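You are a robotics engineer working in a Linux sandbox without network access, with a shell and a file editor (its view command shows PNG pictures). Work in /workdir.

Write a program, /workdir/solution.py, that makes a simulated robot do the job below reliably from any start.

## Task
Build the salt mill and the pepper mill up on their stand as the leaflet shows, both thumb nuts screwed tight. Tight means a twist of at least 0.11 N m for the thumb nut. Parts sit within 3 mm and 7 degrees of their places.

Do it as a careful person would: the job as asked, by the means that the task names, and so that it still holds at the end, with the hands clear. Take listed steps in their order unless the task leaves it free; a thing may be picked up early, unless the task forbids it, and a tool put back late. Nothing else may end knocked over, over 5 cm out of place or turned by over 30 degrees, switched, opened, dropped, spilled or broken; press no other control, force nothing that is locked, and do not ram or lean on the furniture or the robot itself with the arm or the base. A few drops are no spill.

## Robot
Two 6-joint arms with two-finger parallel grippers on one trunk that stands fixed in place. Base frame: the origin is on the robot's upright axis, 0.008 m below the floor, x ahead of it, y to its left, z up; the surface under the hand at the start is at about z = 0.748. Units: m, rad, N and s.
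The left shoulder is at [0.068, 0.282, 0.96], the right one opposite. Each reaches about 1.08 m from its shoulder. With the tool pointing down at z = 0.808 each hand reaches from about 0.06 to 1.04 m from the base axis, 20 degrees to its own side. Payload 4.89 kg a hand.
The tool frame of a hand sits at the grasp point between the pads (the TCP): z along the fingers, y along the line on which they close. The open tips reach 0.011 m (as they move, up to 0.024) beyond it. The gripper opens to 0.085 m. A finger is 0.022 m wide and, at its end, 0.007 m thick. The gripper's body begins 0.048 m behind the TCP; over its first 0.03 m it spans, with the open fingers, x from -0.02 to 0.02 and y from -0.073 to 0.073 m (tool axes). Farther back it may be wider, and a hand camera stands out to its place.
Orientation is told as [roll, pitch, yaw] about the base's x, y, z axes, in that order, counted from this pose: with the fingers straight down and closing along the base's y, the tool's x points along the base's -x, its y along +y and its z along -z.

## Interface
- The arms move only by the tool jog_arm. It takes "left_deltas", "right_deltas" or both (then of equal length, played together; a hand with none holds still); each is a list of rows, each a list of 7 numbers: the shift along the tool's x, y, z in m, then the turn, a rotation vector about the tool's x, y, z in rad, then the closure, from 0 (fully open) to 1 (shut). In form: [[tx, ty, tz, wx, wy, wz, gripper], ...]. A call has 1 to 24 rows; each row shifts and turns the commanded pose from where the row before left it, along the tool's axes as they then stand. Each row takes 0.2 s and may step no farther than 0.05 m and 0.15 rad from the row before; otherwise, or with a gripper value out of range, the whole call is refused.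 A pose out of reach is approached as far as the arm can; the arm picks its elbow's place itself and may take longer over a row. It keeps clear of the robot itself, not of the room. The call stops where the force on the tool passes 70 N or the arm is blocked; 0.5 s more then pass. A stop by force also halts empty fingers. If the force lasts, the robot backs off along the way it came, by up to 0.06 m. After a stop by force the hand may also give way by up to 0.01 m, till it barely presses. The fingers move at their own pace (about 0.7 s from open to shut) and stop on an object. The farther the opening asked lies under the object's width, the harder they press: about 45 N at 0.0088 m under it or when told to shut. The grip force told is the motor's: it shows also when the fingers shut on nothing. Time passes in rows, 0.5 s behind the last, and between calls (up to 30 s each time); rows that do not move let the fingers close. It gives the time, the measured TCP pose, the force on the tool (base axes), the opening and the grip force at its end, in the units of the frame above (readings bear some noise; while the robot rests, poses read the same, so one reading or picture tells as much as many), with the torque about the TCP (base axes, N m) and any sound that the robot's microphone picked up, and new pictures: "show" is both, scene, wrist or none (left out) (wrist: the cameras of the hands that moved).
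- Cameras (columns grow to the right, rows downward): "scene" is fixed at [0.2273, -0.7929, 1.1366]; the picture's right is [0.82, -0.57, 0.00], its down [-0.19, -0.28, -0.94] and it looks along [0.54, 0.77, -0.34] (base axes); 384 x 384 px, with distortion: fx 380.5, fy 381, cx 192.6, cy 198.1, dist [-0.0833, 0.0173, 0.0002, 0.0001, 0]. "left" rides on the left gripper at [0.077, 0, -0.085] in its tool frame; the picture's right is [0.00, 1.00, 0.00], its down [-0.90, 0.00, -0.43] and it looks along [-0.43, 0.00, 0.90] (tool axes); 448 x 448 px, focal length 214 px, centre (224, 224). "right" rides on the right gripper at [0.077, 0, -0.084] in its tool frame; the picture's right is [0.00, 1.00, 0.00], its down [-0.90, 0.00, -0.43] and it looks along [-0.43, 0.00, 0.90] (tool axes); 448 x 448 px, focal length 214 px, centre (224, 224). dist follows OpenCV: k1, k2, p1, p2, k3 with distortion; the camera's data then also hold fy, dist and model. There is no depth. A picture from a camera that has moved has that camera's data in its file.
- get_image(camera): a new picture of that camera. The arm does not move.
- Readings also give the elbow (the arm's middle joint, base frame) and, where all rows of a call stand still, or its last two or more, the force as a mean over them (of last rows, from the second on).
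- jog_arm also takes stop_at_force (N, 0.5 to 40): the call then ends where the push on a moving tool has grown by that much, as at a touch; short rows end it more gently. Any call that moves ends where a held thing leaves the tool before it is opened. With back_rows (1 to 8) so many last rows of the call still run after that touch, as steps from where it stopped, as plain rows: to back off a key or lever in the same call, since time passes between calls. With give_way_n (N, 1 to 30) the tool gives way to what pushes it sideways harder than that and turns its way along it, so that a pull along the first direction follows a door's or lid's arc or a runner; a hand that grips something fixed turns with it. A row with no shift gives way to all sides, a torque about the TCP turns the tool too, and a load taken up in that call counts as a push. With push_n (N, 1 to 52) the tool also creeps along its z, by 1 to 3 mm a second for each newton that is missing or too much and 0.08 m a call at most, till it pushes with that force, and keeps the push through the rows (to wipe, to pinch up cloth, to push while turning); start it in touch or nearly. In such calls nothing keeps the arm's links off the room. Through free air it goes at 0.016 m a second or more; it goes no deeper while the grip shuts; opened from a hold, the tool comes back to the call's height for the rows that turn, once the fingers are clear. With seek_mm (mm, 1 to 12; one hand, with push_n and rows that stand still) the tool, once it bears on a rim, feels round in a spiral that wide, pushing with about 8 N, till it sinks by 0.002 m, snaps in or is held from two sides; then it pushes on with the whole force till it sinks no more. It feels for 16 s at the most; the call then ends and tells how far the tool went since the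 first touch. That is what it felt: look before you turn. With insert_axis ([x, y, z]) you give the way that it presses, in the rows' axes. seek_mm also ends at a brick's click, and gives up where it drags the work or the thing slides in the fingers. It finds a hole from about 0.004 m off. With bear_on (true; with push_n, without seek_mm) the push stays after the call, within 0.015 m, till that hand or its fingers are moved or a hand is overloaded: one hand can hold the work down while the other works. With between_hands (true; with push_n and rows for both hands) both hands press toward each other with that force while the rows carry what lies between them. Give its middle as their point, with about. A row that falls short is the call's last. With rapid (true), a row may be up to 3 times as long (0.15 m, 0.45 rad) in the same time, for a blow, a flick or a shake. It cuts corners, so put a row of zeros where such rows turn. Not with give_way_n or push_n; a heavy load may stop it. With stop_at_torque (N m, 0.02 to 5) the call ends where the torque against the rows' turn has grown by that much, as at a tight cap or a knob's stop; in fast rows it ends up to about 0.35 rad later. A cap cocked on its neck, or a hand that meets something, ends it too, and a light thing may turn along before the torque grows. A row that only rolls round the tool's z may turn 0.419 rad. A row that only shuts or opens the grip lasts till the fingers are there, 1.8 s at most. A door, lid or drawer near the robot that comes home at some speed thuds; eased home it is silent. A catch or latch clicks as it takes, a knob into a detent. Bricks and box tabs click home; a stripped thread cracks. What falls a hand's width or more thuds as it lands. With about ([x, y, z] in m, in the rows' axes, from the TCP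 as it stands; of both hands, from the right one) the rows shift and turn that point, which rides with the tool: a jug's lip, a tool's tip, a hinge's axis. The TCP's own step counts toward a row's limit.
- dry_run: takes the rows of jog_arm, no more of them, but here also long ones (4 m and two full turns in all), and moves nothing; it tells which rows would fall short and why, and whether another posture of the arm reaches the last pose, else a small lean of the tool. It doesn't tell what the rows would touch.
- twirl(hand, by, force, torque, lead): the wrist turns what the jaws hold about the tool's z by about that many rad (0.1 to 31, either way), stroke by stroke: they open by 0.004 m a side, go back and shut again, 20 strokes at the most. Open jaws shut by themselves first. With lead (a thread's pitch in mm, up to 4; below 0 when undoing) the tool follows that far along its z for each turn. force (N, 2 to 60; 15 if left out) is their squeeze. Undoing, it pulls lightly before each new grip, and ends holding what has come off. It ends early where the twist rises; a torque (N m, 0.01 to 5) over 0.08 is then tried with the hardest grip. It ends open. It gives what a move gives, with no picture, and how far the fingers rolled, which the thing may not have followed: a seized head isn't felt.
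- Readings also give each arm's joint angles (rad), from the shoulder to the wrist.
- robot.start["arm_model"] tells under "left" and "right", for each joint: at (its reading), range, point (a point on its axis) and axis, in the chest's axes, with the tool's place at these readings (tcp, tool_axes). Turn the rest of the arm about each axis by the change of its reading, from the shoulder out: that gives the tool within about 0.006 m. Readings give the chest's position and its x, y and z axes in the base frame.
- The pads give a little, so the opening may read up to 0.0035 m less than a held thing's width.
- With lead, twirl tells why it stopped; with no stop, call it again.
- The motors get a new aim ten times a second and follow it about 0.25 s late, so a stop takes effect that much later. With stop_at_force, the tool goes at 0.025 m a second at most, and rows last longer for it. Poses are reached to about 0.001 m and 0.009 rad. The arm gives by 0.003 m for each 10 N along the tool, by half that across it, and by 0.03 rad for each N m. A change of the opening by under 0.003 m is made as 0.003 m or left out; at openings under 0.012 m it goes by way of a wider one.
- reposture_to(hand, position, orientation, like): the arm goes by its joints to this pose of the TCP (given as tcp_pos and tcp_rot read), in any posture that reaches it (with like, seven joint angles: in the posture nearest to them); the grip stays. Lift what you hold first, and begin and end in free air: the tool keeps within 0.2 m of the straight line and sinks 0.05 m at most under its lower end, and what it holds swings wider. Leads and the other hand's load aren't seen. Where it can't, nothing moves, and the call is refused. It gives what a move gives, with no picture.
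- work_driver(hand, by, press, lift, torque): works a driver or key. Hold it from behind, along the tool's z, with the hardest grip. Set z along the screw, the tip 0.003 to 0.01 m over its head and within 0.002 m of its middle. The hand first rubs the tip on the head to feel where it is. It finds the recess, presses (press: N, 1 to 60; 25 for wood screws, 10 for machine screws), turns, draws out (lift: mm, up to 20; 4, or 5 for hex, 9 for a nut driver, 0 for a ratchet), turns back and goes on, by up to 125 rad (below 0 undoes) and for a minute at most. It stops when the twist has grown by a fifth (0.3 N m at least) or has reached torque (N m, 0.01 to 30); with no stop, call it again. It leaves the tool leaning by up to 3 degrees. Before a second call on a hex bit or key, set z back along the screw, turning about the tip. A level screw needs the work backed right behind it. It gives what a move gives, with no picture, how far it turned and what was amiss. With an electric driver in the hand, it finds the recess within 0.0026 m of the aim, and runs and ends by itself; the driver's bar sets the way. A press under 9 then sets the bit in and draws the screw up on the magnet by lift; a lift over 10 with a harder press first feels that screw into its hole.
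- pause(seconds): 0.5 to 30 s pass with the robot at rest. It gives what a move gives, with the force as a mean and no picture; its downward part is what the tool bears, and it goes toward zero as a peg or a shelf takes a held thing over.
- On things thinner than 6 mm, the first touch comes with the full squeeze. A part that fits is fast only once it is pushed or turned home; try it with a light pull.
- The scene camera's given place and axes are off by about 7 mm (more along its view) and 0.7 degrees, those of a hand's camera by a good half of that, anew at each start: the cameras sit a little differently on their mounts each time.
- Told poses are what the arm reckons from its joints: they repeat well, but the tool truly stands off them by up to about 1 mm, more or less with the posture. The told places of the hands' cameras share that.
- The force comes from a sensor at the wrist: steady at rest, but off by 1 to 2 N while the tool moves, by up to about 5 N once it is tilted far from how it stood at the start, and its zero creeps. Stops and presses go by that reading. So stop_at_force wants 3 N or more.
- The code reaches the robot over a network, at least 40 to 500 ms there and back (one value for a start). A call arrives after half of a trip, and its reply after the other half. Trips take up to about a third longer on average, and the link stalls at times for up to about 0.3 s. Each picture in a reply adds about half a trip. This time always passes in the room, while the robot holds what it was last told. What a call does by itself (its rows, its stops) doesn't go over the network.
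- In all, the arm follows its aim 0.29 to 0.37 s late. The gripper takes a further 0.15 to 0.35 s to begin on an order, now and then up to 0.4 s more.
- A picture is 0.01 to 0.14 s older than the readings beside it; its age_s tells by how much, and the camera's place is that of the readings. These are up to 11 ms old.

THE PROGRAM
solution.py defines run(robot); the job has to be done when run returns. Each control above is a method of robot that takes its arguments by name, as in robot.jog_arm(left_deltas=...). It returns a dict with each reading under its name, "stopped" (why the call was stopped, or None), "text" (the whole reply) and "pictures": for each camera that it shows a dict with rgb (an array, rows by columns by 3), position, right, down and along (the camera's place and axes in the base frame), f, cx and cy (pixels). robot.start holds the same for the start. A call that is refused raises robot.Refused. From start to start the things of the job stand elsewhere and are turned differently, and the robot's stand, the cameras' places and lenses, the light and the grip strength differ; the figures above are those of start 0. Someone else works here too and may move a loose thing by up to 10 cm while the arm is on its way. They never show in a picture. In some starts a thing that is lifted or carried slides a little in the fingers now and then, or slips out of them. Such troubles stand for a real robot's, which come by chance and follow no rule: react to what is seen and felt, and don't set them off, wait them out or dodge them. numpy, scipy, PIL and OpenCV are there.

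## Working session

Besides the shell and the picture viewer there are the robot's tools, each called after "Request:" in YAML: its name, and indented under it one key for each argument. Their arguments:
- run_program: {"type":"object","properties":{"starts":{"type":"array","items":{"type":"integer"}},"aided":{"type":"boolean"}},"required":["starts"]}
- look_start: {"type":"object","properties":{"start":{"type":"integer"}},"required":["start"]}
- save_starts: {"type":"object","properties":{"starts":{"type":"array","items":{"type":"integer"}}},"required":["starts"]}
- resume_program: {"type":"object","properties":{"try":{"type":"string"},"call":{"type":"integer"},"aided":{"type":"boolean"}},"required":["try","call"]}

Start 0 reads:
time: 0.0
left_tcp_pos: [0.526, 0.3125, 1.0042]
left_tcp_rot: [0.0, -0.001, -0.002]
left_wrist_force: [0.0, 0.0, 0.0]
left_torque: [0.0, 0.0, 0.0]
left_width: 0.0852
left_gripper_force: 0.1
left_joint angles: [-0.056, -0.019, 0.0, 1.951, 1.934, 1.571, -0.058]
left_elbow: [0.052, 0.413, 1.3849]
right_tcp_pos: [0.5366, -0.1624, 1.0337]
right_tcp_rot: [0.0, 0.0, 0.0]
right_wrist_force: [0.0, 0.0, 0.0]
right_torque: [0.0, 0.0, 0.0]
right_width: 0.0852
right_gripper_force: 0.0
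right_joint angles: [0.246, 0.113, 0.0, 1.733, 1.847, 1.571, 0.246]
right_elbow: [0.105, -0.4019, 1.3819]
chest position: [-0.0001, -0.0001, 0.9599]
chest axes: [[1.0, 0.0, 0.0], [0.0, 1.0, 0.0], [0.0, 0.0, 1.0]]
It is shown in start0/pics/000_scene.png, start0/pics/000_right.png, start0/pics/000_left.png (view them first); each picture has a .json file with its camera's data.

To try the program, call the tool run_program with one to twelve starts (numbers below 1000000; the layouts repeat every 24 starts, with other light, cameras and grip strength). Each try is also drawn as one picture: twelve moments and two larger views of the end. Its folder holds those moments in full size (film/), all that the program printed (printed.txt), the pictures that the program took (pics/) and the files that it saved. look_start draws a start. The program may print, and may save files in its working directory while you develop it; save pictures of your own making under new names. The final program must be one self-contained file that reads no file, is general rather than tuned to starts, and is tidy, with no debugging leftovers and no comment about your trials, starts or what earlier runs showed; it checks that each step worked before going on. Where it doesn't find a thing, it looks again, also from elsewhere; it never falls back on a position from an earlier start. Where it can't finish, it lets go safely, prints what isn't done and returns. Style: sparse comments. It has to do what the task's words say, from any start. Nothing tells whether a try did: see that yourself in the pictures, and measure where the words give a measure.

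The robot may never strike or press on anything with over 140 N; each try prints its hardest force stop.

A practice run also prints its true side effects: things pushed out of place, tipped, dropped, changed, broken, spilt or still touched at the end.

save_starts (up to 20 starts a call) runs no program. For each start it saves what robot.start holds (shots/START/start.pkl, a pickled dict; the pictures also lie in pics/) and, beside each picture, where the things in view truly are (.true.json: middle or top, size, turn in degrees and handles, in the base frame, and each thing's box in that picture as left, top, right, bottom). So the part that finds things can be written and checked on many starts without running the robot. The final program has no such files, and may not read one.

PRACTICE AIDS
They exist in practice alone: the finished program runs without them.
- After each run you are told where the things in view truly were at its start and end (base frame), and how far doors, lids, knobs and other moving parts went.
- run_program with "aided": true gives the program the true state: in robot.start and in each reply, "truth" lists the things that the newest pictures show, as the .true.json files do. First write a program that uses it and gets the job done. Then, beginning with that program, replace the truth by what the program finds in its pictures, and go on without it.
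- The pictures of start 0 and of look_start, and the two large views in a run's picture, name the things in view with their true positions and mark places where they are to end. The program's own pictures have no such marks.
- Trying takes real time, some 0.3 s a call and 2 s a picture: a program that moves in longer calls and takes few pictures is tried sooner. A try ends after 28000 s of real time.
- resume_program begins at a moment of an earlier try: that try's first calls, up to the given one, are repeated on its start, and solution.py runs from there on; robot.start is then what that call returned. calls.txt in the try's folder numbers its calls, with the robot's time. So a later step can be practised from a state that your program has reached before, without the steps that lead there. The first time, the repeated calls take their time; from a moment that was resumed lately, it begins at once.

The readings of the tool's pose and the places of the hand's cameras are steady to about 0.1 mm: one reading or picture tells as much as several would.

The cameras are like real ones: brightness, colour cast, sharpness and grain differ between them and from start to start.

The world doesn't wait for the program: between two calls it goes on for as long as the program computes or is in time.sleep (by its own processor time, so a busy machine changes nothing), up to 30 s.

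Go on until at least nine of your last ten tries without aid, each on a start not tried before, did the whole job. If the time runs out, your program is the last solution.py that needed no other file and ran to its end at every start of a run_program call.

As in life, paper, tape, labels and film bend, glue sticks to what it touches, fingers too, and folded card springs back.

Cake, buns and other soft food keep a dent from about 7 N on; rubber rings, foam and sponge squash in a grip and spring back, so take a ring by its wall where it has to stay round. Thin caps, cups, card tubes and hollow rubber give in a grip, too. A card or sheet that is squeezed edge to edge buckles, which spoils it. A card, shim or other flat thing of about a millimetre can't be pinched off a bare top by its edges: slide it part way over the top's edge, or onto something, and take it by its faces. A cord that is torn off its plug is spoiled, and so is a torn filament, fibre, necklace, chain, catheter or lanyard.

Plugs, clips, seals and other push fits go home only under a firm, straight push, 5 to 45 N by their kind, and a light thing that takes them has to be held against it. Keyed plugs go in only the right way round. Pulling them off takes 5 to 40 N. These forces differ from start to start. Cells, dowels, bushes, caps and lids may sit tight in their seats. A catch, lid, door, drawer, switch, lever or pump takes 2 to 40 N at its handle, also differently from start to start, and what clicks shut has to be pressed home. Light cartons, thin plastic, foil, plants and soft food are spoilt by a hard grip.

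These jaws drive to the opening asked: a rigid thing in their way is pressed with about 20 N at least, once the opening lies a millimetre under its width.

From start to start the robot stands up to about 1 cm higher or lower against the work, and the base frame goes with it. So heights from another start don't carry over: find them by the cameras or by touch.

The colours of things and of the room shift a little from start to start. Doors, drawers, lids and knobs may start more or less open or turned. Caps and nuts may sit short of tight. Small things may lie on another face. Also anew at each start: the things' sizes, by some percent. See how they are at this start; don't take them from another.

```bash
cd /workdir; ls -laR . | head -50; cat start0/pics/*.json; nproc; free -g; python3 -c "import cv2, scipy, numpy; print(cv2.__version__, scipy.__version__, numpy.__version__)"
```

```text
.:
total 16
drwxr-xr-x  4 agent agent 4096 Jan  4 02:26 .
drwxr-xr-x 22 root  root  4096 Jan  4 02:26 ..
drwxr-xr-x  2 agent agent 4096 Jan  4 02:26 pics
drwxr-xr-x  3 agent agent 4096 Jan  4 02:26 start0

./pics:
total 8
drwxr-xr-x 2 agent agent 4096 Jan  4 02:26 .
drwxr-xr-x 4 agent agent 4096 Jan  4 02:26 ..

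./start0:
total 12
drwxr-xr-x 3 agent agent 4096 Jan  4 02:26 .
drwxr-xr-x 4 agent agent 4096 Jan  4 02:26 ..
drwxr-xr-x 2 agent agent 4096 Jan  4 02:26 pics

./start0/pics:
total 760
drwxr-xr-x 2 agent agent   4096 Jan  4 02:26 .
drwxr-xr-x 3 agent agent   4096 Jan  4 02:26 ..
-rw-r--r-- 1 agent agent    193 Jan  1  1970 000_left.json
-rw-r--r-- 1 agent agent 219155 Jan  1  1970 000_left.png
-rw-r--r-- 1 agent agent    194 Jan  1  1970 000_right.json
-rw-r--r-- 1 agent agent 295605 Jan  1  1970 000_right.png
-rw-r--r-- 1 agent agent    276 Jan  1  1970 000_scene.json
-rw-r--r-- 1 agent agent 237125 Jan  1  1970 000_scene.png
{"position": [0.4481, 0.3124, 1.089], "right": [0.0021, 1.0, -0.0011], "down": [0.9024, -0.0014, 0.431], "along": [0.431, -0.002, -0.9024], "f": 213.5, "cx": 224.0, "cy": 224.0, "age_s": 0.043}{"position": [0.4595, -0.1628, 1.1188], "right": [0.0011, 1.0, -0.0024], "down": [0.9028, 0.0, 0.4299], "along": [0.4299, -0.0027, -0.9028], "f": 213.5, "cx": 224.0, "cy": 224.0, "age_s": 0.029}{"position": [0.2273, -0.7929, 1.1366], "right": [0.8208, -0.5712, 0.0], "down": [-0.1932, -0.2776, -0.9411], "along": [0.5375, 0.7725, -0.3382], "f": 380.5, "cx": 192.6, "cy": 198.1, "fy": 381.0, "dist": [-0.0833, 0.0173, 0.0002, 0.0001, 0], "model": "radial", "age_s": 0.09}2
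               total        used        free      shared  buff/cache   available
Mem:               3           0           3           0           0           3
Swap:              0           0           0
4.12.0 1.16.1 2.3.5
```

View /workdir/start0/pics/000_scene.png

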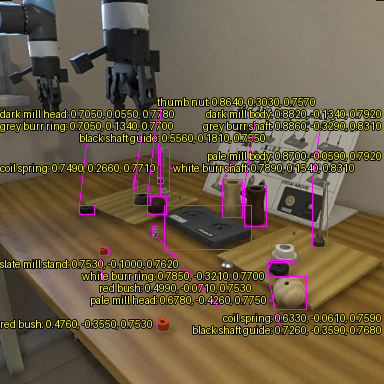

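View /workdir/start0/pics/000_right.png

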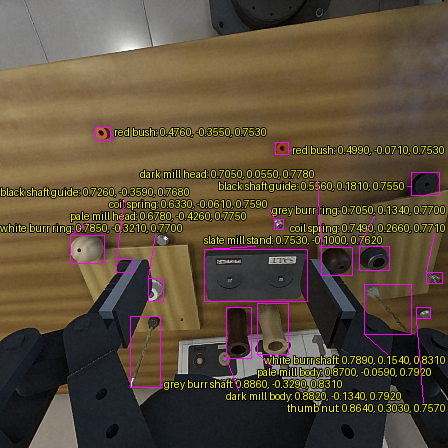

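View /workdir/start0/pics/000_left.png

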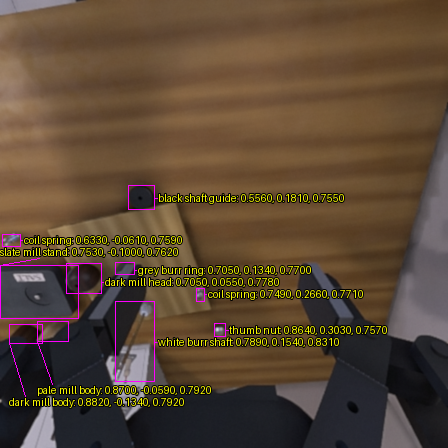

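Request:
save_starts:
  starts: [0,1,2,3,4,5,6,7,8,9,10,11,12,13,14,15,16,17,18,19]

```text
shots/0: start.pkl, pics/000_scene.true.json, pics/000_right.true.json, pics/000_left.true.json
shots/1: start.pkl, pics/000_scene.true.json, pics/000_right.true.json, pics/000_left.true.json
shots/2: start.pkl, pics/000_scene.true.json, pics/000_right.true.json, pics/000_left.true.json
shots/3: start.pkl, pics/000_scene.true.json, pics/000_right.true.json, pics/000_left.true.json
shots/4: start.pkl, pics/000_scene.true.json, pics/000_right.true.json, pics/000_left.true.json
shots/5: start.pkl, pics/000_scene.true.json, pics/000_right.true.json, pics/000_left.true.json
shots/6: start.pkl, pics/000_scene.true.json, pics/000_right.true.json, pics/000_left.true.json
shots/7: start.pkl, pics/000_scene.true.json, pics/000_right.true.json, pics/000_left.true.json
shots/8: start.pkl, pics/000_scene.true.json, pics/000_right.true.json, pics/000_left.true.json
shots/9: start.pkl, pics/000_scene.true.json, pics/000_right.true.json, pics/000_left.true.json
shots/10: start.pkl, pics/000_scene.true.json, pics/000_right.true.json, pics/000_left.true.json
shots/11: start.pkl, pics/000_scene.true.json, pics/000_right.true.json, pics/000_left.true.json
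shots/12: start.pkl, pics/000_scene.true.json, pics/000_right.true.json, pics/000_left.true.json
shots/13: start.pkl, pics/000_scene.true.json, pics/000_right.true.json, pics/000_left.true.json
shots/14: start.pkl, pics/000_scene.true.json, pics/000_right.true.json, pics/000_left.true.json
shots/15: start.pkl, pics/000_scene.true.json, pics/000_right.true.json, pics/000_left.true.json
shots/16: start.pkl, pics/000_scene.true.json, pics/000_right.true.json, pics/000_left.true.json
shots/17: start.pkl, pics/000_scene.true.json, pics/000_right.true.json, pics/000_left.true.json
shots/18: start.pkl, pics/000_scene.true.json, pics/000_right.true.json, pics/000_left.true.json
shots/19: start.pkl, pics/000_scene.true.json, pics/000_right.true.json, pics/000_left.true.json
```

Request:
look_start:
  start: 1

```text
time: 0.0
left_tcp_pos: [0.6001, 0.4472, 1.0266]
left_tcp_rot: [0.0, 0.0, 0.0]
left_wrist_force: [0.0, 0.0, 0.0]
left_torque: [0.0, 0.0, 0.0]
left_width: 0.0852
left_gripper_force: 0.0
left_joint angles: [-0.3, 0.115, 0.0, 1.751, 1.864, 1.571, -0.302]
left_elbow: [0.1088, 0.428, 1.3821]
right_tcp_pos: [0.6052, -0.0867, 1.0578]
right_tcp_rot: [0.0, -0.002, 0.0]
right_wrist_force: [0.0, 0.0, 0.0]
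right_torque: [0.0, 0.0, 0.0]
right_width: 0.0852
right_gripper_force: 0.0
right_joint angles: [0.337, 0.33, 0.0, 1.4, 1.731, 1.571, 0.339]
right_elbow: [0.1879, -0.368, 1.3619]
chest position: [0.0, -0.0, 0.9602]
chest axes: [[1.0, -0.0003, 0.0], [0.0003, 1.0, 0.0], [0.0, 0.0, 1.0]]
pictures: runs/002_start1/pics/000_scene.png, runs/002_start1/pics/000_right.png, runs/002_start1/pics/000_left.png
```

```bash
cd /workdir; ls shots/0 shots/0/pics; cat shots/0/pics/000_right.true.json; echo; python3 -c "
import pickle
d=pickle.load(open('shots/0/start.pkl','rb'))
for k,v in d.items():
    if k!='pictures': print(k,':',v)
print({k:list(v.keys()) for k,v in d['pictures'].items()})
"
```

```text
shots/0:
pics
start.pkl

shots/0/pics:
000_left.json
000_left.png
000_left.true.json
000_right.json
000_right.png
000_right.true.json
000_scene.json
000_scene.png
000_scene.true.json
{"time_s": 0.0, "things": [{"name": "slate mill stand", "centre": [0.753, -0.1, 0.762], "size": [0.202, 0.117, 0.027], "yaw": -88.0, "tilt": 0, "foot_top_z": [0.748, 0.775], "box": [204, 249, 307, 301]}, {"name": "white burr shaft", "centre": [0.789, 0.154, 0.831], "size": [0.026, 0.026, 0.142], "yaw": -78.0, "tilt": 0, "foot_top_z": [0.76, 0.902], "box": [364, 284, 411, 334]}, {"name": "white burr ring", "centre": [0.785, -0.321, 0.77], "size": [0.049, 0.049, 0.02], "yaw": 92.0, "tilt": 0, "foot_top_z": [0.76, 0.78], "box": [148, 278, 163, 301]}, {"name": "coil spring", "centre": [0.749, 0.266, 0.771], "size": [0.011, 0.011, 0.022], "yaw": 138.0, "tilt": 0, "foot_top_z": [0.76, 0.782], "box": [426, 272, 442, 283]}, {"name": "red bush", "centre": [0.499, -0.071, 0.753], "size": [0.017, 0.017, 0.011], "yaw": 81.0, "tilt": 0, "foot_top_z": [0.748, 0.759], "box": [275, 142, 288, 154]}, {"name": "pale mill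 body", "centre": [0.87, -0.059, 0.792], "size": [0.049, 0.049, 0.089], "yaw": -5.0, "tilt": 0, "foot_top_z": [0.748, 0.837], "box": [257, 303, 288, 354]}, {"name": "black shaft guide", "centre": [0.556, 0.181, 0.755], "size": [0.037, 0.038, 0.015], "yaw": -23.0, "tilt": 0, "foot_top_z": [0.748, 0.763], "box": [411, 172, 439, 195]}, {"name": "pale mill head", "centre": [0.678, -0.426, 0.775], "size": [0.049, 0.049, 0.035], "yaw": -158.0, "tilt": 25, "foot_top_z": [0.746, 0.804], "box": [70, 235, 104, 263]}, {"name": "grey burr shaft", "centre": [0.886, -0.329, 0.831], "size": [0.026, 0.026, 0.142], "yaw": -87.0, "tilt": 0, "foot_top_z": [0.76, 0.902], "box": [130, 316, 160, 387]}, {"name": "grey burr ring", "centre": [0.705, 0.134, 0.77], "size": [0.049, 0.049, 0.02], "yaw": -78.0, "tilt": 0, "foot_top_z": [0.76, 0.78], "box": [359, 246, 389, 270]}, {"name": "coil spring", "centre": [0.633, -0.061, 0.759], "size": [0.011, 0.011, 0.022], "yaw": 87.0, "tilt": 0, "foot_top_z": [0.748, 0.77], "box": [274, 219, 283, 229]}, {"name": "red bush", "centre": [0.476, -0.355, 0.753], "size": [0.017, 0.017, 0.011], "yaw": -67.0, "tilt": 0, "foot_top_z": [0.748, 0.759], "box": [95, 127, 110, 140]}, {"name": "dark mill body", "centre": [0.882, -0.134, 0.792], "size": [0.049, 0.049, 0.089], "yaw": 178.0, "tilt": 0, "foot_top_z": [0.748, 0.837], "box": [226, 307, 251, 358]}, {"name": "black shaft guide", "centre": [0.726, -0.359, 0.768], "size": [0.037, 0.038, 0.015], "yaw": 116.0, "tilt": 0, "foot_top_z": [0.76, 0.775], "box": [116, 259, 132, 272]}, {"name": "dark mill head", "centre": [0.705, 0.055, 0.778], "size": [0.049, 0.049, 0.035], "yaw": -133.0, "tilt": 0, "foot_top_z": [0.76, 0.795], "box": [321, 247, 352, 275]}, {"name": "thumb nut", "centre": [0.864, 0.303, 0.757], "size": [0.023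, 0.023, 0.019], "yaw": -147.0, "tilt": 0, "foot_top_z": [0.748, 0.767], "box": [416, 307, 430, 318]}]}
stopped : None
text : time: 0.0
left_tcp_pos: [0.526, 0.3125, 1.0042]
left_tcp_rot: [0.0, -0.001, -0.002]
left_wrist_force: [0.0, 0.0, 0.0]
left_torque: [0.0, 0.0, 0.0]
left_width: 0.0852
left_gripper_force: 0.1
left_joint angles: [-0.056, -0.019, 0.0, 1.951, 1.934, 1.571, -0.058]
left_elbow: [0.052, 0.413, 1.3849]
right_tcp_pos: [0.5366, -0.1624, 1.0337]
right_tcp_rot: [0.0, 0.0, 0.0]
right_wrist_force: [0.0, 0.0, 0.0]
right_torque: [0.0, 0.0, 0.0]
right_width: 0.0852
right_gripper_force: 0.0
right_joint angles: [0.246, 0.113, 0.0, 1.733, 1.847, 1.571, 0.246]
right_elbow: [0.105, -0.4019, 1.3819]
chest position: [-0.0001, -0.0001, 0.9599]
chest axes: [[1.0, 0.0, 0.0], [0.0, 1.0, 0.0], [0.0, 0.0, 1.0]]
time : 0.0
left_tcp_pos : [0.526, 0.3125, 1.0042]
left_tcp_rot : [0.0, -0.001, -0.002]
left_wrist_force : [0.0, 0.0, 0.0]
left_torque : [0.0, 0.0, 0.0]
left_width : 0.0852
left_gripper_force : 0.1
left_joint angles : [-0.056, -0.019, 0.0, 1.951, 1.934, 1.571, -0.058]
left_elbow : [0.052, 0.413, 1.3849]
right_tcp_pos : [0.5366, -0.1624, 1.0337]
right_tcp_rot : [0.0, 0.0, 0.0]
right_wrist_force : [0.0, 0.0, 0.0]
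right_torque : [0.0, 0.0, 0.0]
right_width : 0.0852
right_gripper_force : 0.0
right_joint angles : [0.246, 0.113, 0.0, 1.733, 1.847, 1.571, 0.246]
right_elbow : [0.105, -0.4019, 1.3819]
chest position : [-0.0001, -0.0001, 0.9599]
chest axes : [[1.0, 0.0, 0.0], [0.0, 1.0, 0.0], [0.0, 0.0, 1.0]]
arm_model : {'left': {'at': [-0.05655, -0.01868, 0.0, 1.95128, 1.93417, 1.57149, -0.05777], 'range': [[-2.96706, 2.96706], [-1.65806, 1.95477], [0.0, 0.0], [0.03491, 2.86234], [-1.15192, 4.76475], [-2.96706, 2.96706], [-3.05433, 3.05433]], 'point': [[0.06, 0.42, 0.0], [0.0678, 0.2822, 0.0], [0.0678, 0.2822, 0.0], [0.0525, 0.4126, 0.4249], [0.4185, 0.4333, 0.2862], [0.4257, 0.3065, 0.2862], [0.5257, 0.3122, 0.1863]], 'axis': [[0.0, 0.0, -1.0], [-0.0566, 0.9984, 0.0], [0.0, 0.0, 0.0], [-0.0566, 0.9984, 0.0], [0.0566, -0.9984, 0.0], [0.9984, 0.0566, 0.0017], [-0.0016, -0.0008, 1.0]], 'slides': [False, False, False, False, False, False, False], 'tcp': [0.5259, 0.3124, 0.0443], 'tool_axes': [[-1.0, 0.0011, -0.0016], [0.0011, 1.0, 0.0008], [0.0016, 0.0008, -1.0]]}, 'right': {'at': [0.24574, 0.11292, 0.0, 1.73329, 1.84656, 1.57132, 0.24574], 'range': [[-2.96706, 2.96706], [-1.65806, 1.95477], [0.0, 0.0], [0.03491, 2.86234], [-1.15192, 4.76475], [-2.96706, 2.96706], [-3.05433, 3.05433]], 'point': [[0.06, -0.42, 0.0], [0.0264, -0.2861, 0.0], [0.0264, -0.2861, 0.0], [0.1047, -0.4016, 0.4223], [0.4706, -0.3098, 0.3157], [0.4397, -0.1866, 0.3157], [0.5368, -0.1623, 0.2157]], 'axis': [[0.0, 0.0, 1.0], [-0.2433, 0.97, 0.0], [0.0, 0.0, 0.0], [-0.2433, 0.97, 0.0], [0.2433, -0.97, 0.0], [-0.97, -0.2433, -0.0002], [0.0003, -0.0004, -1.0]], 'slides': [False, False, False, False, False, False, False], 'tcp': [0.5368, -0.1624, 0.0736], 'tool_axes': [[-1.0, 0.0001, -0.0003], [0.0001, 1.0, -0.0004], [0.0003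, -0.0004, -1.0]]}}
{'scene': ['position', 'right', 'down', 'along', 'f', 'cx', 'cy', 'fy', 'dist', 'model', 'age_s', 'rgb'], 'right': ['position', 'right', 'down', 'along', 'f', 'cx', 'cy', 'age_s', 'rgb'], 'left': ['position', 'right', 'down', 'along', 'f', 'cx', 'cy', 'age_s', 'rgb']}
```

Request:
save_starts:
  starts: [20,21,22,23]

```text
shots/20: start.pkl, pics/000_scene.true.json, pics/000_right.true.json, pics/000_left.true.json
shots/21: start.pkl, pics/000_scene.true.json, pics/000_right.true.json, pics/000_left.true.json
shots/22: start.pkl, pics/000_scene.true.json, pics/000_right.true.json, pics/000_left.true.json
shots/23: start.pkl, pics/000_scene.true.json, pics/000_right.true.json, pics/000_left.true.json
```

```bash
cd /workdir; cat > tr.py <<'E'
import json,glob
def truth(s):
    out={}
    for c in ['scene','right','left']:
        for t in json.load(open(f'shots/{s}/pics/000_{c}.true.json'))['things']:
            out[(t['name'],tuple(t['centre']))]=t
    return sorted(out.values(),key=lambda t:t['name'])
if __name__=='__main__':
    import sys
    for s in sys.argv[1:]:
        print('---',s)
        for t in truth(s):
            print({k:v for k,v in t.items() if k!='box'}.values())
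E
python3 tr.py 0 1 2 3 | sed 's/dict_values//'
python3 -c "
from PIL import Image
im=Image.new('RGB',(1536,1536))
for i in range(4):
    im.paste(Image.open(f'shots/{i}/pics/000_scene.png').resize((768,768),Image.LANCZOS),((i%2)*768,(i//2)*768))
im.save('m.png')
"
```

```text
--- 0
(['black shaft guide', [0.556, 0.181, 0.755], [0.037, 0.038, 0.015], -23.0, 0, [0.748, 0.763]])
(['black shaft guide', [0.726, -0.359, 0.768], [0.037, 0.038, 0.015], 116.0, 0, [0.76, 0.775]])
(['coil spring', [0.749, 0.266, 0.771], [0.011, 0.011, 0.022], 138.0, 0, [0.76, 0.782]])
(['coil spring', [0.633, -0.061, 0.759], [0.011, 0.011, 0.022], 87.0, 0, [0.748, 0.77]])
(['dark mill body', [0.882, -0.134, 0.792], [0.049, 0.049, 0.089], 178.0, 0, [0.748, 0.837]])
(['dark mill head', [0.705, 0.055, 0.778], [0.049, 0.049, 0.035], -133.0, 0, [0.76, 0.795]])
(['grey burr ring', [0.705, 0.134, 0.77], [0.049, 0.049, 0.02], -78.0, 0, [0.76, 0.78]])
(['grey burr shaft', [0.886, -0.329, 0.831], [0.026, 0.026, 0.142], -87.0, 0, [0.76, 0.902]])
(['pale mill body', [0.87, -0.059, 0.792], [0.049, 0.049, 0.089], -5.0, 0, [0.748, 0.837]])
(['pale mill head', [0.678, -0.426, 0.775], [0.049, 0.049, 0.035], -158.0, 25, [0.746, 0.804]])
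(['red bush', [0.499, -0.071, 0.753], [0.017, 0.017, 0.011], 81.0, 0, [0.748, 0.759]])
(['red bush', [0.476, -0.355, 0.753], [0.017, 0.017, 0.011], -67.0, 0, [0.748, 0.759]])
(['slate mill stand', [0.753, -0.1, 0.762], [0.202, 0.117, 0.027], -88.0, 0, [0.748, 0.775]])
(['thumb nut', [0.864, 0.303, 0.757], [0.023, 0.023, 0.019], -147.0, 0, [0.748, 0.767]])
(['white burr ring', [0.785, -0.321, 0.77], [0.049, 0.049, 0.02], 92.0, 0, [0.76, 0.78]])
(['white burr shaft', [0.789, 0.154, 0.831], [0.026, 0.026, 0.142], -78.0, 0, [0.76, 0.902]])
--- 1
(['black shaft guide', [0.838, 0.291, 0.749], [0.036, 0.038, 0.015], 110.0, 0, [0.742, 0.757]])
(['black shaft guide', [0.555, -0.233, 0.761], [0.036, 0.038, 0.015], 79.0, 0, [0.754, 0.769]])
(['coil spring', [0.53, 0.358, 0.753], [0.011, 0.011, 0.022], 76.0, 0, [0.742, 0.764]])
(['coil spring', [0.691, -0.103, 0.747], [0.011, 0.011, 0.022], -6.0, 90, [0.74, 0.755]])
(['dark mill body', [0.697, -0.356, 0.797], [0.048, 0.048, 0.087], 162.0, 0, [0.754, 0.841]])
(['dark mill head', [0.718, 0.186, 0.771], [0.049, 0.049, 0.035], 57.0, 0, [0.754, 0.789]])
(['grey burr ring', [0.679, 0.264, 0.764], [0.048, 0.048, 0.02], 147.0, 0, [0.754, 0.774]])
(['grey burr shaft', [0.705, -0.235, 0.823], [0.026, 0.026, 0.139], -93.0, 0, [0.754, 0.893]])
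(['pale mill body', [0.503, 0.279, 0.786], [0.048, 0.048, 0.087], -4.0, 0, [0.742, 0.829]])
(['pale mill head', [0.49, -0.182, 0.766], [0.049, 0.049, 0.035], 64.0, 18, [0.74, 0.792]])
(['red bush', [0.621, 0.195, 0.759], [0.017, 0.017, 0.011], 23.0, 0, [0.754, 0.765]])
(['red bush', [0.734, -0.117, 0.747], [0.017, 0.017, 0.011], 81.0, 0, [0.742, 0.753]])
(['slate mill stand', [0.608, 0.017, 0.755], [0.199, 0.115, 0.027], -92.0, 0, [0.742, 0.769]])
(['thumb nut', [0.783, 0.199, 0.763], [0.023, 0.023, 0.018], 64.0, 0, [0.754, 0.772]])
(['white burr ring', [0.621, -0.229, 0.764], [0.048, 0.048, 0.02], -93.0, 0, [0.754, 0.774]])
(['white burr shaft', [0.752, 0.271, 0.823], [0.026, 0.026, 0.139], -92.0, 0, [0.754, 0.893]])
--- 2
(['black shaft guide', [0.769, 0.303, 0.751], [0.036, 0.037, 0.015], 111.0, 0, [0.743, 0.758]])
(['black shaft guide', [0.803, -0.504, 0.753], [0.036, 0.037, 0.015], -34.0, 12, [0.742, 0.765]])
(['coil spring', [0.678, -0.05, 0.754], [0.011, 0.011, 0.022], -22.0, 0, [0.743, 0.765]])
(['coil spring', [0.852, -0.246, 0.754], [0.011, 0.011, 0.022], -140.0, 0, [0.743, 0.765]])
(['dark mill body', [0.657, -0.251, 0.798], [0.047, 0.047, 0.087], 98.0, 0, [0.755, 0.842]])
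(['dark mill head', [0.88, -0.093, 0.761], [0.048, 0.048, 0.034], 113.0, 0, [0.743, 0.778]])
(['grey burr ring', [0.791, 0.107, 0.765], [0.047, 0.047, 0.02], 80.0, 0, [0.755, 0.775]])
(['grey burr shaft', [0.777, -0.388, 0.824], [0.026, 0.026, 0.138], -105.0, 0, [0.755, 0.893]])
(['pale mill body', [0.938, 0.168, 0.798], [0.047, 0.047, 0.087], -84.0, 0, [0.755, 0.842]])
(['pale mill head', [0.731, -0.523, 0.767], [0.048, 0.048, 0.034], -72.0, 18, [0.741, 0.793]])
(['red bush', [0.674, 0.162, 0.749], [0.016, 0.016, 0.011], -157.0, 0, [0.743, 0.754]])
(['red bush', [0.622, -0.438, 0.761], [0.016, 0.016, 0.011], -87.0, 0, [0.755, 0.766]])
(['slate mill stand', [0.745, -0.127, 0.757], [0.197, 0.114, 0.027], -102.0, 0, [0.743, 0.77]])
(['thumb nut', [0.948, 0.056, 0.764], [0.023, 0.023, 0.018], -117.0, 0, [0.755, 0.773]])
(['white burr ring', [0.708, -0.373, 0.765], [0.047, 0.047, 0.02], -69.0, 0, [0.755, 0.775]])
(['white burr shaft', [0.932, 0.111, 0.824], [0.026, 0.026, 0.138], -105.0, 0, [0.755, 0.893]])
--- 3
(['black shaft guide', [0.688, 0.407, 0.747], [0.037, 0.039, 0.015], -117.0, 0, [0.739, 0.754]])
(['black shaft guide', [0.887, -0.378, 0.753], [0.037, 0.039, 0.015], 97.0, 31, [0.737, 0.768]])
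(['coil spring', [0.606, 0.22, 0.762], [0.011, 0.011, 0.022], -125.0, 0, [0.751, 0.773]])
(['coil spring', [0.91, -0.101, 0.75], [0.011, 0.011, 0.022], 53.0, 0, [0.739, 0.761]])
(['dark mill body', [0.97, -0.286, 0.784], [0.049, 0.049, 0.089], -87.0, 0, [0.739, 0.828]])
(['dark mill head', [0.617, 0.007, 0.757], [0.05, 0.05, 0.035], 171.0, 0, [0.739, 0.774]])
(['grey burr ring', [0.674, 0.276, 0.761], [0.049, 0.049, 0.02], -4.0, 0, [0.751, 0.771]])
(['grey burr shaft', [0.886, -0.233, 0.822], [0.026, 0.026, 0.142], -76.0, 0, [0.751, 0.893]])
(['pale mill body', [0.897, 0.311, 0.764], [0.049, 0.049, 0.089], 108.0, 91, [0.731, 0.797]])
(['pale mill head', [0.688, -0.367, 0.763], [0.05, 0.05, 0.035], 86.0, 16, [0.737, 0.789]])
(['red bush', [0.848, 0.105, 0.745], [0.017, 0.017, 0.011], -162.0, 0, [0.739, 0.75]])
(['red bush', [0.877, 0.038, 0.745], [0.017, 0.017, 0.011], 155.0, 0, [0.739, 0.75]])
(['slate mill stand', [0.759, -0.02, 0.753], [0.203, 0.118, 0.027], -82.0, 0, [0.739, 0.766]])
(['thumb nut', [0.551, 0.26, 0.75], [0.023, 0.023, 0.019], -80.0, 88, [0.735, 0.765]])
(['white burr ring', [0.764, -0.244, 0.761], [0.049, 0.049, 0.02], 69.0, 0, [0.751, 0.771]])
(['white burr shaft', [0.776, 0.27, 0.822], [0.026, 0.026, 0.142], -79.0, 0, [0.751, 0.893]])
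```

View /workdir/m.png

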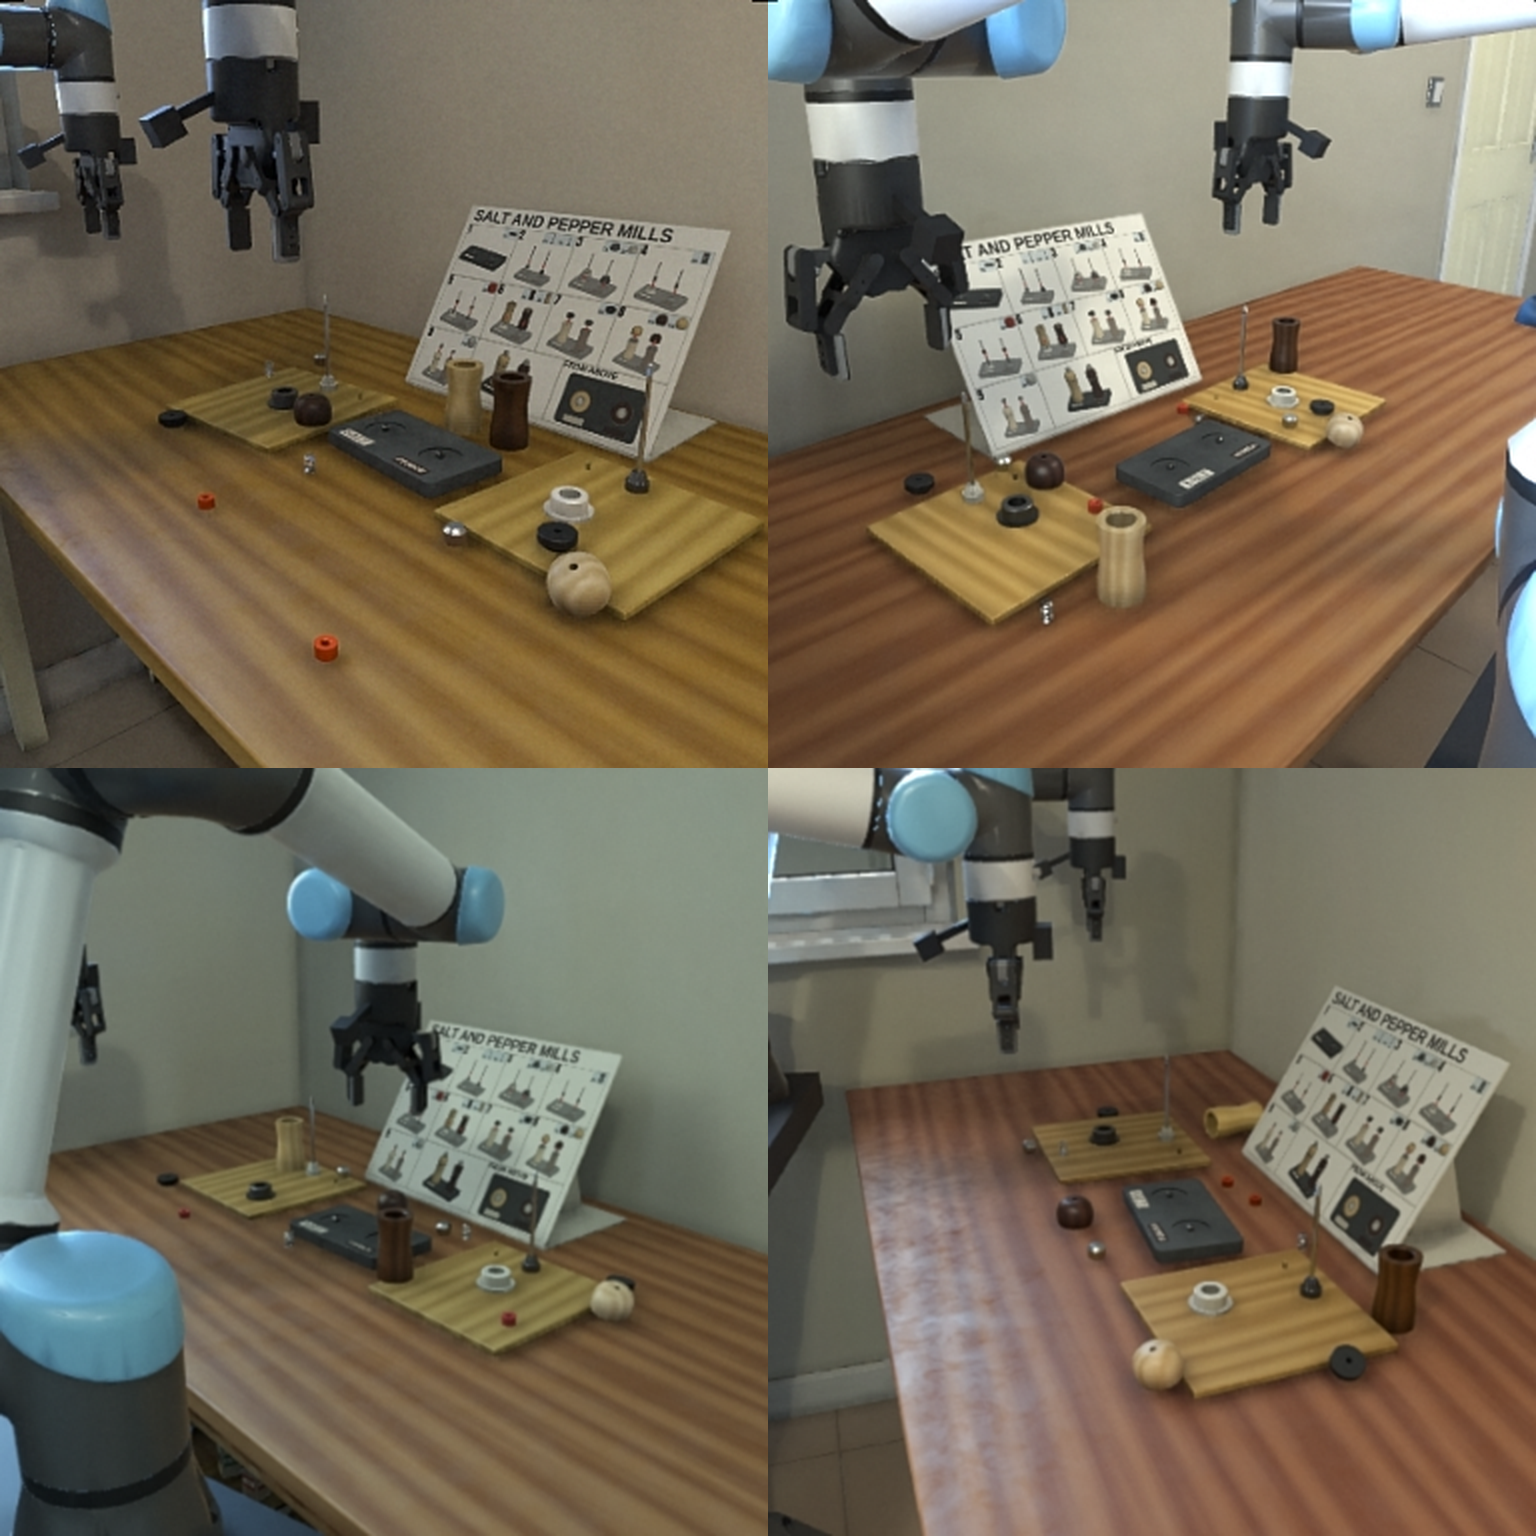

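```bash
cd /workdir; python3 -c "
from tr import truth
import numpy as np
for s in range(24):
    T=truth(s)
    st=[t for t in T if 'stand' in t['name']][0]
    print(s,len(T),'stand',st['centre'],st['size'],st['yaw'],'|',[(t['name'],t['tilt']) for t in T if t['tilt']>2])
A={}
for s in range(24):
    for t in truth(s):
        A.setdefault(t['name'],[]).append(t['centre']+t['size'])
for k,v in A.items():
    v=np.array(v);print(k,len(v),v.min(0),v.max(0))
"
```

```text
0 16 stand [0.753, -0.1, 0.762] [0.202, 0.117, 0.027] -88.0 | [('pale mill head', 25)]
1 16 stand [0.608, 0.017, 0.755] [0.199, 0.115, 0.027] -92.0 | [('coil spring', 90), ('pale mill head', 18)]
2 16 stand [0.745, -0.127, 0.757] [0.197, 0.114, 0.027] -102.0 | [('black shaft guide', 12), ('pale mill head', 18)]
3 16 stand [0.759, -0.02, 0.753] [0.203, 0.118, 0.027] -82.0 | [('black shaft guide', 31), ('pale mill body', 91), ('pale mill head', 16), ('thumb nut', 88)]
4 16 stand [0.703, -0.114, 0.76] [0.194, 0.112, 0.026] 178.0 | [('black shaft guide', 12), ('dark mill head', 20), ('pale mill head', 27)]
5 16 stand [0.693, -0.02, 0.759] [0.192, 0.111, 0.026] -101.0 | [('black shaft guide', 38), ('dark mill head', 23)]
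6 16 stand [0.657, -0.017, 0.761] [0.216, 0.126, 0.029] -87.0 | [('black shaft guide', 39), ('pale mill head', 16)]
7 16 stand [0.771, -0.005, 0.761] [0.208, 0.121, 0.028] -77.0 | [('dark mill head', 26), ('pale mill head', 18)]
8 16 stand [0.688, -0.033, 0.764] [0.213, 0.123, 0.029] -87.0 | [('pale mill body', 91), ('thumb nut', 88)]
9 16 stand [0.767, 0.01, 0.751] [0.19, 0.11, 0.026] 167.0 | [('black shaft guide', 36), ('dark mill head', 20)]
10 16 stand [0.689, -0.035, 0.751] [0.212, 0.123, 0.029] -76.0 | [('dark mill head', 16), ('pale mill body', 91), ('thumb nut', 131)]
11 16 stand [0.705, -0.056, 0.756] [0.206, 0.119, 0.028] -108.0 | [('black shaft guide', 42), ('dark mill body', 91), ('pale mill body', 91)]
12 16 stand [0.714, -0.064, 0.758] [0.208, 0.12, 0.028] 164.0 | [('black shaft guide', 45)]
13 16 stand [0.648, 0.226, 0.762] [0.202, 0.117, 0.027] -85.0 | [('dark mill body', 91), ('pale mill head', 18)]
14 16 stand [0.653, -0.004, 0.756] [0.193, 0.112, 0.026] 73.0 | [('black shaft guide', 34), ('pale mill head', 17)]
15 16 stand [0.673, 0.102, 0.743] [0.189, 0.11, 0.026] -147.0 | [('dark mill body', 91), ('thumb nut', 180)]
16 16 stand [0.729, -0.006, 0.759] [0.185, 0.107, 0.025] 74.0 | [('coil spring', 90), ('dark mill body', 91), ('pale mill body', 91)]
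17 16 stand [0.674, -0.078, 0.763] [0.194, 0.113, 0.026] 153.0 | [('pale mill body', 91)]
18 16 stand [0.695, -0.071, 0.758] [0.196, 0.114, 0.026] -166.0 | [('coil spring', 90), ('dark mill body', 91), ('dark mill head', 16)]
19 16 stand [0.768, -0.06, 0.752] [0.213, 0.123, 0.029] -95.0 | [('black shaft guide', 12), ('red bush', 90)]
20 16 stand [0.636, -0.057, 0.761] [0.21, 0.122, 0.028] -80.0 | [('black shaft guide', 36), ('dark mill head', 15)]
21 16 stand [0.684, 0.076, 0.749] [0.196, 0.114, 0.027] -88.0 | [('pale mill body', 91), ('red bush', 90)]
22 16 stand [0.794, -0.051, 0.757] [0.199, 0.115, 0.027] 147.0 | []
23 16 stand [0.793, 0.057, 0.744] [0.192, 0.111, 0.026] 98.0 | [('dark mill body', 91), ('dark mill head', 21)]
black shaft guide 48 [ 0.443 -0.504  0.737  0.033  0.035  0.014] [0.951 0.526 0.771 0.039 0.041 0.016]
coil spring 47 [ 0.516 -0.474  0.741  0.01   0.01   0.02 ] [0.91  0.574 0.771 0.012 0.012 0.024]
dark mill body 24 [ 0.467 -0.445  0.753  0.045  0.045  0.082] [1.028 0.015 0.807 0.052 0.052 0.095]
dark mill head 24 [ 0.46  -0.093  0.747  0.045  0.045  0.032] [0.922 0.529 0.781 0.053 0.053 0.038]
grey burr ring 24 [0.58  0.107 0.751 0.045 0.045 0.019] [0.824 0.504 0.773 0.052 0.052 0.022]
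grey burr shaft 24 [ 0.705 -0.388  0.808  0.024  0.024  0.13 ] [0.938 0.018 0.837 0.028 0.028 0.151]
pale mill body 24 [ 0.468 -0.059  0.759  0.045  0.045  0.082] [0.985 0.607 0.806 0.052 0.052 0.095]
pale mill head 24 [ 0.484 -0.523  0.754  0.045  0.045  0.032] [0.906 0.14  0.781 0.053 0.053 0.038]
red bush 47 [ 0.439 -0.484  0.735  0.015  0.015  0.01 ] [0.877 0.472 0.769 0.018 0.018 0.012]
slate mill stand 24 [ 0.608 -0.127  0.743  0.185  0.107  0.025] [0.794 0.226 0.764 0.216 0.126 0.029]
thumb nut 26 [ 0.508 -0.424  0.739  0.021  0.021  0.017] [0.948 0.456 0.77  0.025 0.025 0.02 ]
white burr ring 24 [ 0.586 -0.373  0.751  0.045  0.045  0.019] [0.866 0.036 0.773 0.052 0.052 0.022]
white burr shaft 24 [0.675 0.111 0.808 0.024 0.024 0.13 ] [0.932 0.526 0.837 0.028 0.028 0.151]
```

```bash
cd /workdir; mkdir -p dev; cat > dev/base0.py <<'E'
import numpy as np, cv2, time, os, sys, pickle
from scipy.spatial.transform import Rotation as Rot
R0=np.diag([-1.,1.,-1.])
def rot_of(rpy): return Rot.from_euler('xyz',rpy).as_matrix()@R0
def rpy_of(R): return Rot.from_matrix(R@R0).as_euler('xyz')
def down(yaw=0,pitch=0,roll=0): return rot_of([roll,pitch,yaw])
class Bot:
    def __init__(s,robot):
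        s.r=robot; s.last=robot.start; s.g={'left':0.,'right':0.}
    def pose(s,h): return np.array(s.last[h+'_tcp_pos']),rot_of(s.last[h+'_tcp_rot'])
    def rows(s,h,p,R,g=None,step=0.045,turn=0.14):
        p0,Ra=s.pose(h)
        if g is not None: s.g[h]=g
        w=Rot.from_matrix(Ra.T@R).as_rotvec()
        n=int(max(1,np.ceil(np.linalg.norm(p-p0)/step),np.ceil(np.linalg.norm(w)/turn)))
        out=[]
        for i in range(n):
            Ri=Ra@Rot.from_rotvec(w*i/n).as_matrix()
            out.append([*map(float,Ri.T@(p-p0)/n),*map(float,w/n),s.g[h]])
        return out
    def move(s,h,p,R=None,g=None,step=0.045,**kw):
        if R is None: R=s.pose(h)[1]
        rows=s.rows(h,np.array(p,float),R,g,step)
        for i in range(0,len(rows),24):
            s.last=s.r.jog_arm(**{h+'_deltas':rows[i:i+24]},**kw)
            if s.last['stopped']: print('stopped',s.last['stopped']); break
        return s.last
    def img(s,c):
        r=s.r.get_image(camera=c); return r
E
cat > dev/e1.py <<'E'
def run(robot):
    print(os.getcwd(), os.listdir('.'), sys.version, os.path.exists('/workdir/tr.py'))
    b=Bot(robot)
    print(robot.start.get('truth'))
    h='right'
    def look(p,R):
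        t=time.time()
        r=b.move(h,p,R)
        print('err',np.round(b.pose(h)[0]-p,4),r[h+'_tcp_rot'],r['time'],time.time()-t)
        t=time.time()
        r=b.img(h); print(r.keys(),time.time()-t)
        return r
    look([0.72,-0.1,1.05],down(0,-0.5))
    r=look([0.80,-0.1,1.03],down(0,-0.9))
    print(r['text']); print(b.last['text']);print(r.get('truth'))
    look([0.88,-0.02,1.03],down(0,-0.9))
    look([0.88,-0.18,1.03],down(0,-0.9))
    look([0.75,-0.1,0.95],down(0,0))
    look([0.77,-0.1,0.86],down(0,0))
E
cat dev/base0.py dev/e1.py > solution.py
```

```text
(no output)
```

Request:
run_program:
  starts: [0]
  aided: true

```text
start 0: the program ran to its end; ended at 13 s after 12 calls; force stops 0; side effects: none; picture: runs/004_start0/film.png
truly, at the start (base frame, m): slate mill stand middle [0.753, -0.1, 0.762], turned -88.0 degrees; white burr shaft middle [0.789, 0.154, 0.831], turned -78.0 degrees; white burr ring middle [0.785, -0.321, 0.77], turned 92.0 degrees; coil spring middle [0.749, 0.266, 0.771], turned 138.0 degrees; red bush middle [0.499, -0.071, 0.753], turned 81.0 degrees; pale mill body middle [0.87, -0.059, 0.792], turned -5.0 degrees; black shaft guide middle [0.556, 0.181, 0.755], turned -23.0 degrees; pale mill head middle [0.678, -0.426, 0.775], turned -158.0 degrees; grey burr shaft middle [0.886, -0.329, 0.831], turned -87.0 degrees; grey burr ring middle [0.705, 0.134, 0.77], turned -78.0 degrees; coil spring middle [0.633, -0.061, 0.759], turned 87.0 degrees; red bush middle [0.476, -0.355, 0.753], turned -67.0 degrees; dark mill body middle [0.882, -0.134, 0.792], turned 178.0 degrees; black shaft guide middle [0.726, -0.359, 0.768], turned 116.0 degrees; dark mill head middle [0.705, 0.055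, 0.778], turned -133.0 degrees; thumb nut middle [0.864, 0.303, 0.757], turned -147.0 degrees
truly, at the end (base frame, m): slate mill stand middle [0.753, -0.1, 0.762], turned -88.0 degrees; white burr shaft middle [0.789, 0.154, 0.831], turned -78.0 degrees; white burr ring middle [0.785, -0.321, 0.77], turned 92.0 degrees; coil spring middle [0.749, 0.266, 0.771], turned 138.0 degrees; red bush middle [0.499, -0.071, 0.753], turned 81.0 degrees; pale mill body middle [0.87, -0.059, 0.792], turned -5.0 degrees; black shaft guide middle [0.556, 0.181, 0.755], turned -23.0 degrees; pale mill head middle [0.678, -0.426, 0.775], turned -158.0 degrees; grey burr shaft middle [0.886, -0.329, 0.831], turned -87.0 degrees; grey burr ring middle [0.705, 0.134, 0.77], turned -78.0 degrees; coil spring middle [0.633, -0.061, 0.759], turned 87.0 degrees; red bush middle [0.476, -0.355, 0.753], turned -67.0 degrees; dark mill body middle [0.882, -0.134, 0.792], turned 178.0 degrees; black shaft guide middle [0.726, -0.359, 0.768], turned 116.0 degrees; dark mill head middle [0.705, 0.055, 0.778], turned -133.0 degrees; thumb nut middle [0.864, 0.303, 0.757], turned -147.0 degrees
 spring', 'centre': [0.749, 0.266, 0.771], 'size': [0.011, 0.011, 0.022], 'yaw': 138.0, 'tilt': 0, 'foot_top_z': [0.76, 0.782]}, {'name': 'red bush', 'centre': [0.499, -0.071, 0.753], 'size': [0.017, 0.017, 0.011], 'yaw': 81.0, 'tilt': 0, 'foot_top_z': [0.748, 0.759]}, {'name': 'pale mill body', 'centre': [0.87, -0.059, 0.792], 'size': [0.049, 0.049, 0.089], 'yaw': -5.0, 'tilt': 0, 'foot_top_z': [0.748, 0.837]}, {'name': 'black shaft guide', 'centre': [0.556, 0.181, 0.755], 'size': [0.037, 0.038, 0.015], 'yaw': -23.0, 'tilt': 0, 'foot_top_z': [0.748, 0.763]}, {'name': 'pale mill head', 'centre': [0.678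, -0.426, 0.775], 'size': [0.049, 0.049, 0.035], 'yaw': -158.0, 'tilt': 25, 'foot_top_z': [0.746, 0.804]}, {'name': 'grey burr shaft', 'centre': [0.886, -0.329, 0.831], 'size': [0.026, 0.026, 0.142], 'yaw': -87.0, 'tilt': 0, 'foot_top_z': [0.76, 0.902]}, {'name': 'grey burr ring', 'centre': [0.705, 0.134, 0.77], 'size': [0.049, 0.049, 0.02], 'yaw': -78.0, 'tilt': 0, 'foot_top_z': [0.76, 0.78]}, {'name': 'coil spring', 'centre': [0.633, -0.061, 0.759], 'size': [0.011, 0.011, 0.022], 'yaw': 87.0, 'tilt': 0, 'foot_top_z': [0.748, 0.77]}, {'name': 'red bush', 'centre': [0.476, -0.355, 0.753], 'size': [0.017, 0.017, 0.011], 'yaw': -67.0, 'tilt': 0, 'foot_top_z': [0.748, 0.759]}, {'name': 'dark mill body', 'centre': [0.882, -0.134, 0.792], 'size': [0.049, 0.049, 0.089], 'yaw': 178.0, 'tilt': 0, 'foot_top_z': [0.748, 0.837]}, {'name': 'black shaft guide', 'centre': [0.726, -0.359, 0.768], 'size': [0.037, 0.038, 0.015], 'yaw': 116.0, 'tilt': 0, 'foot_top_z': [0.76, 0.775]}, {'name': 'dark mill head', 'centre': [0.705, 0.055, 0.778], 'size': [0.049, 0.049, 0.035], 'yaw': -133.0, 'tilt': 0, 'foot_top_z': [0.76, 0.795]}, {'name': 'thumb nut', 'centre': [0.864, 0.303, 0.757], 'size': [0.023, 0.023, 0.019], 'yaw': -147.0, 'tilt': 0, 'foot_top_z': [0.748, 0.767]}]
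err [-0.0004  0.0006 -0.0003] [-0.003, -0.899, 0.0] 5.7 0.774111270904541
dict_keys(['stopped', 'text', 'taken', 'truth', 'pictures']) 0.49195098876953125
err [0.0012 0.0006 0.0001] [0.002, -0.908, 0.009] 7.8 0.895240068435669
dict_keys(['stopped', 'text', 'taken', 'truth', 'pictures']) 0.47605109214782715
err [0.0002 0.0007 0.0002] [0.003, 0.002, -0.007] 10.5 1.1456773281097412
dict_keys(['stopped', 'text', 'taken', 'truth', 'pictures']) 0.4618394374847412
err [-0.0004 -0.0008  0.0002] [-0.004, 0.002, 0.002] 12.3 0.7842378616333008
dict_keys(['stopped', 'text', 'taken', 'truth', 'pictures']) 0.40458130836486816
```

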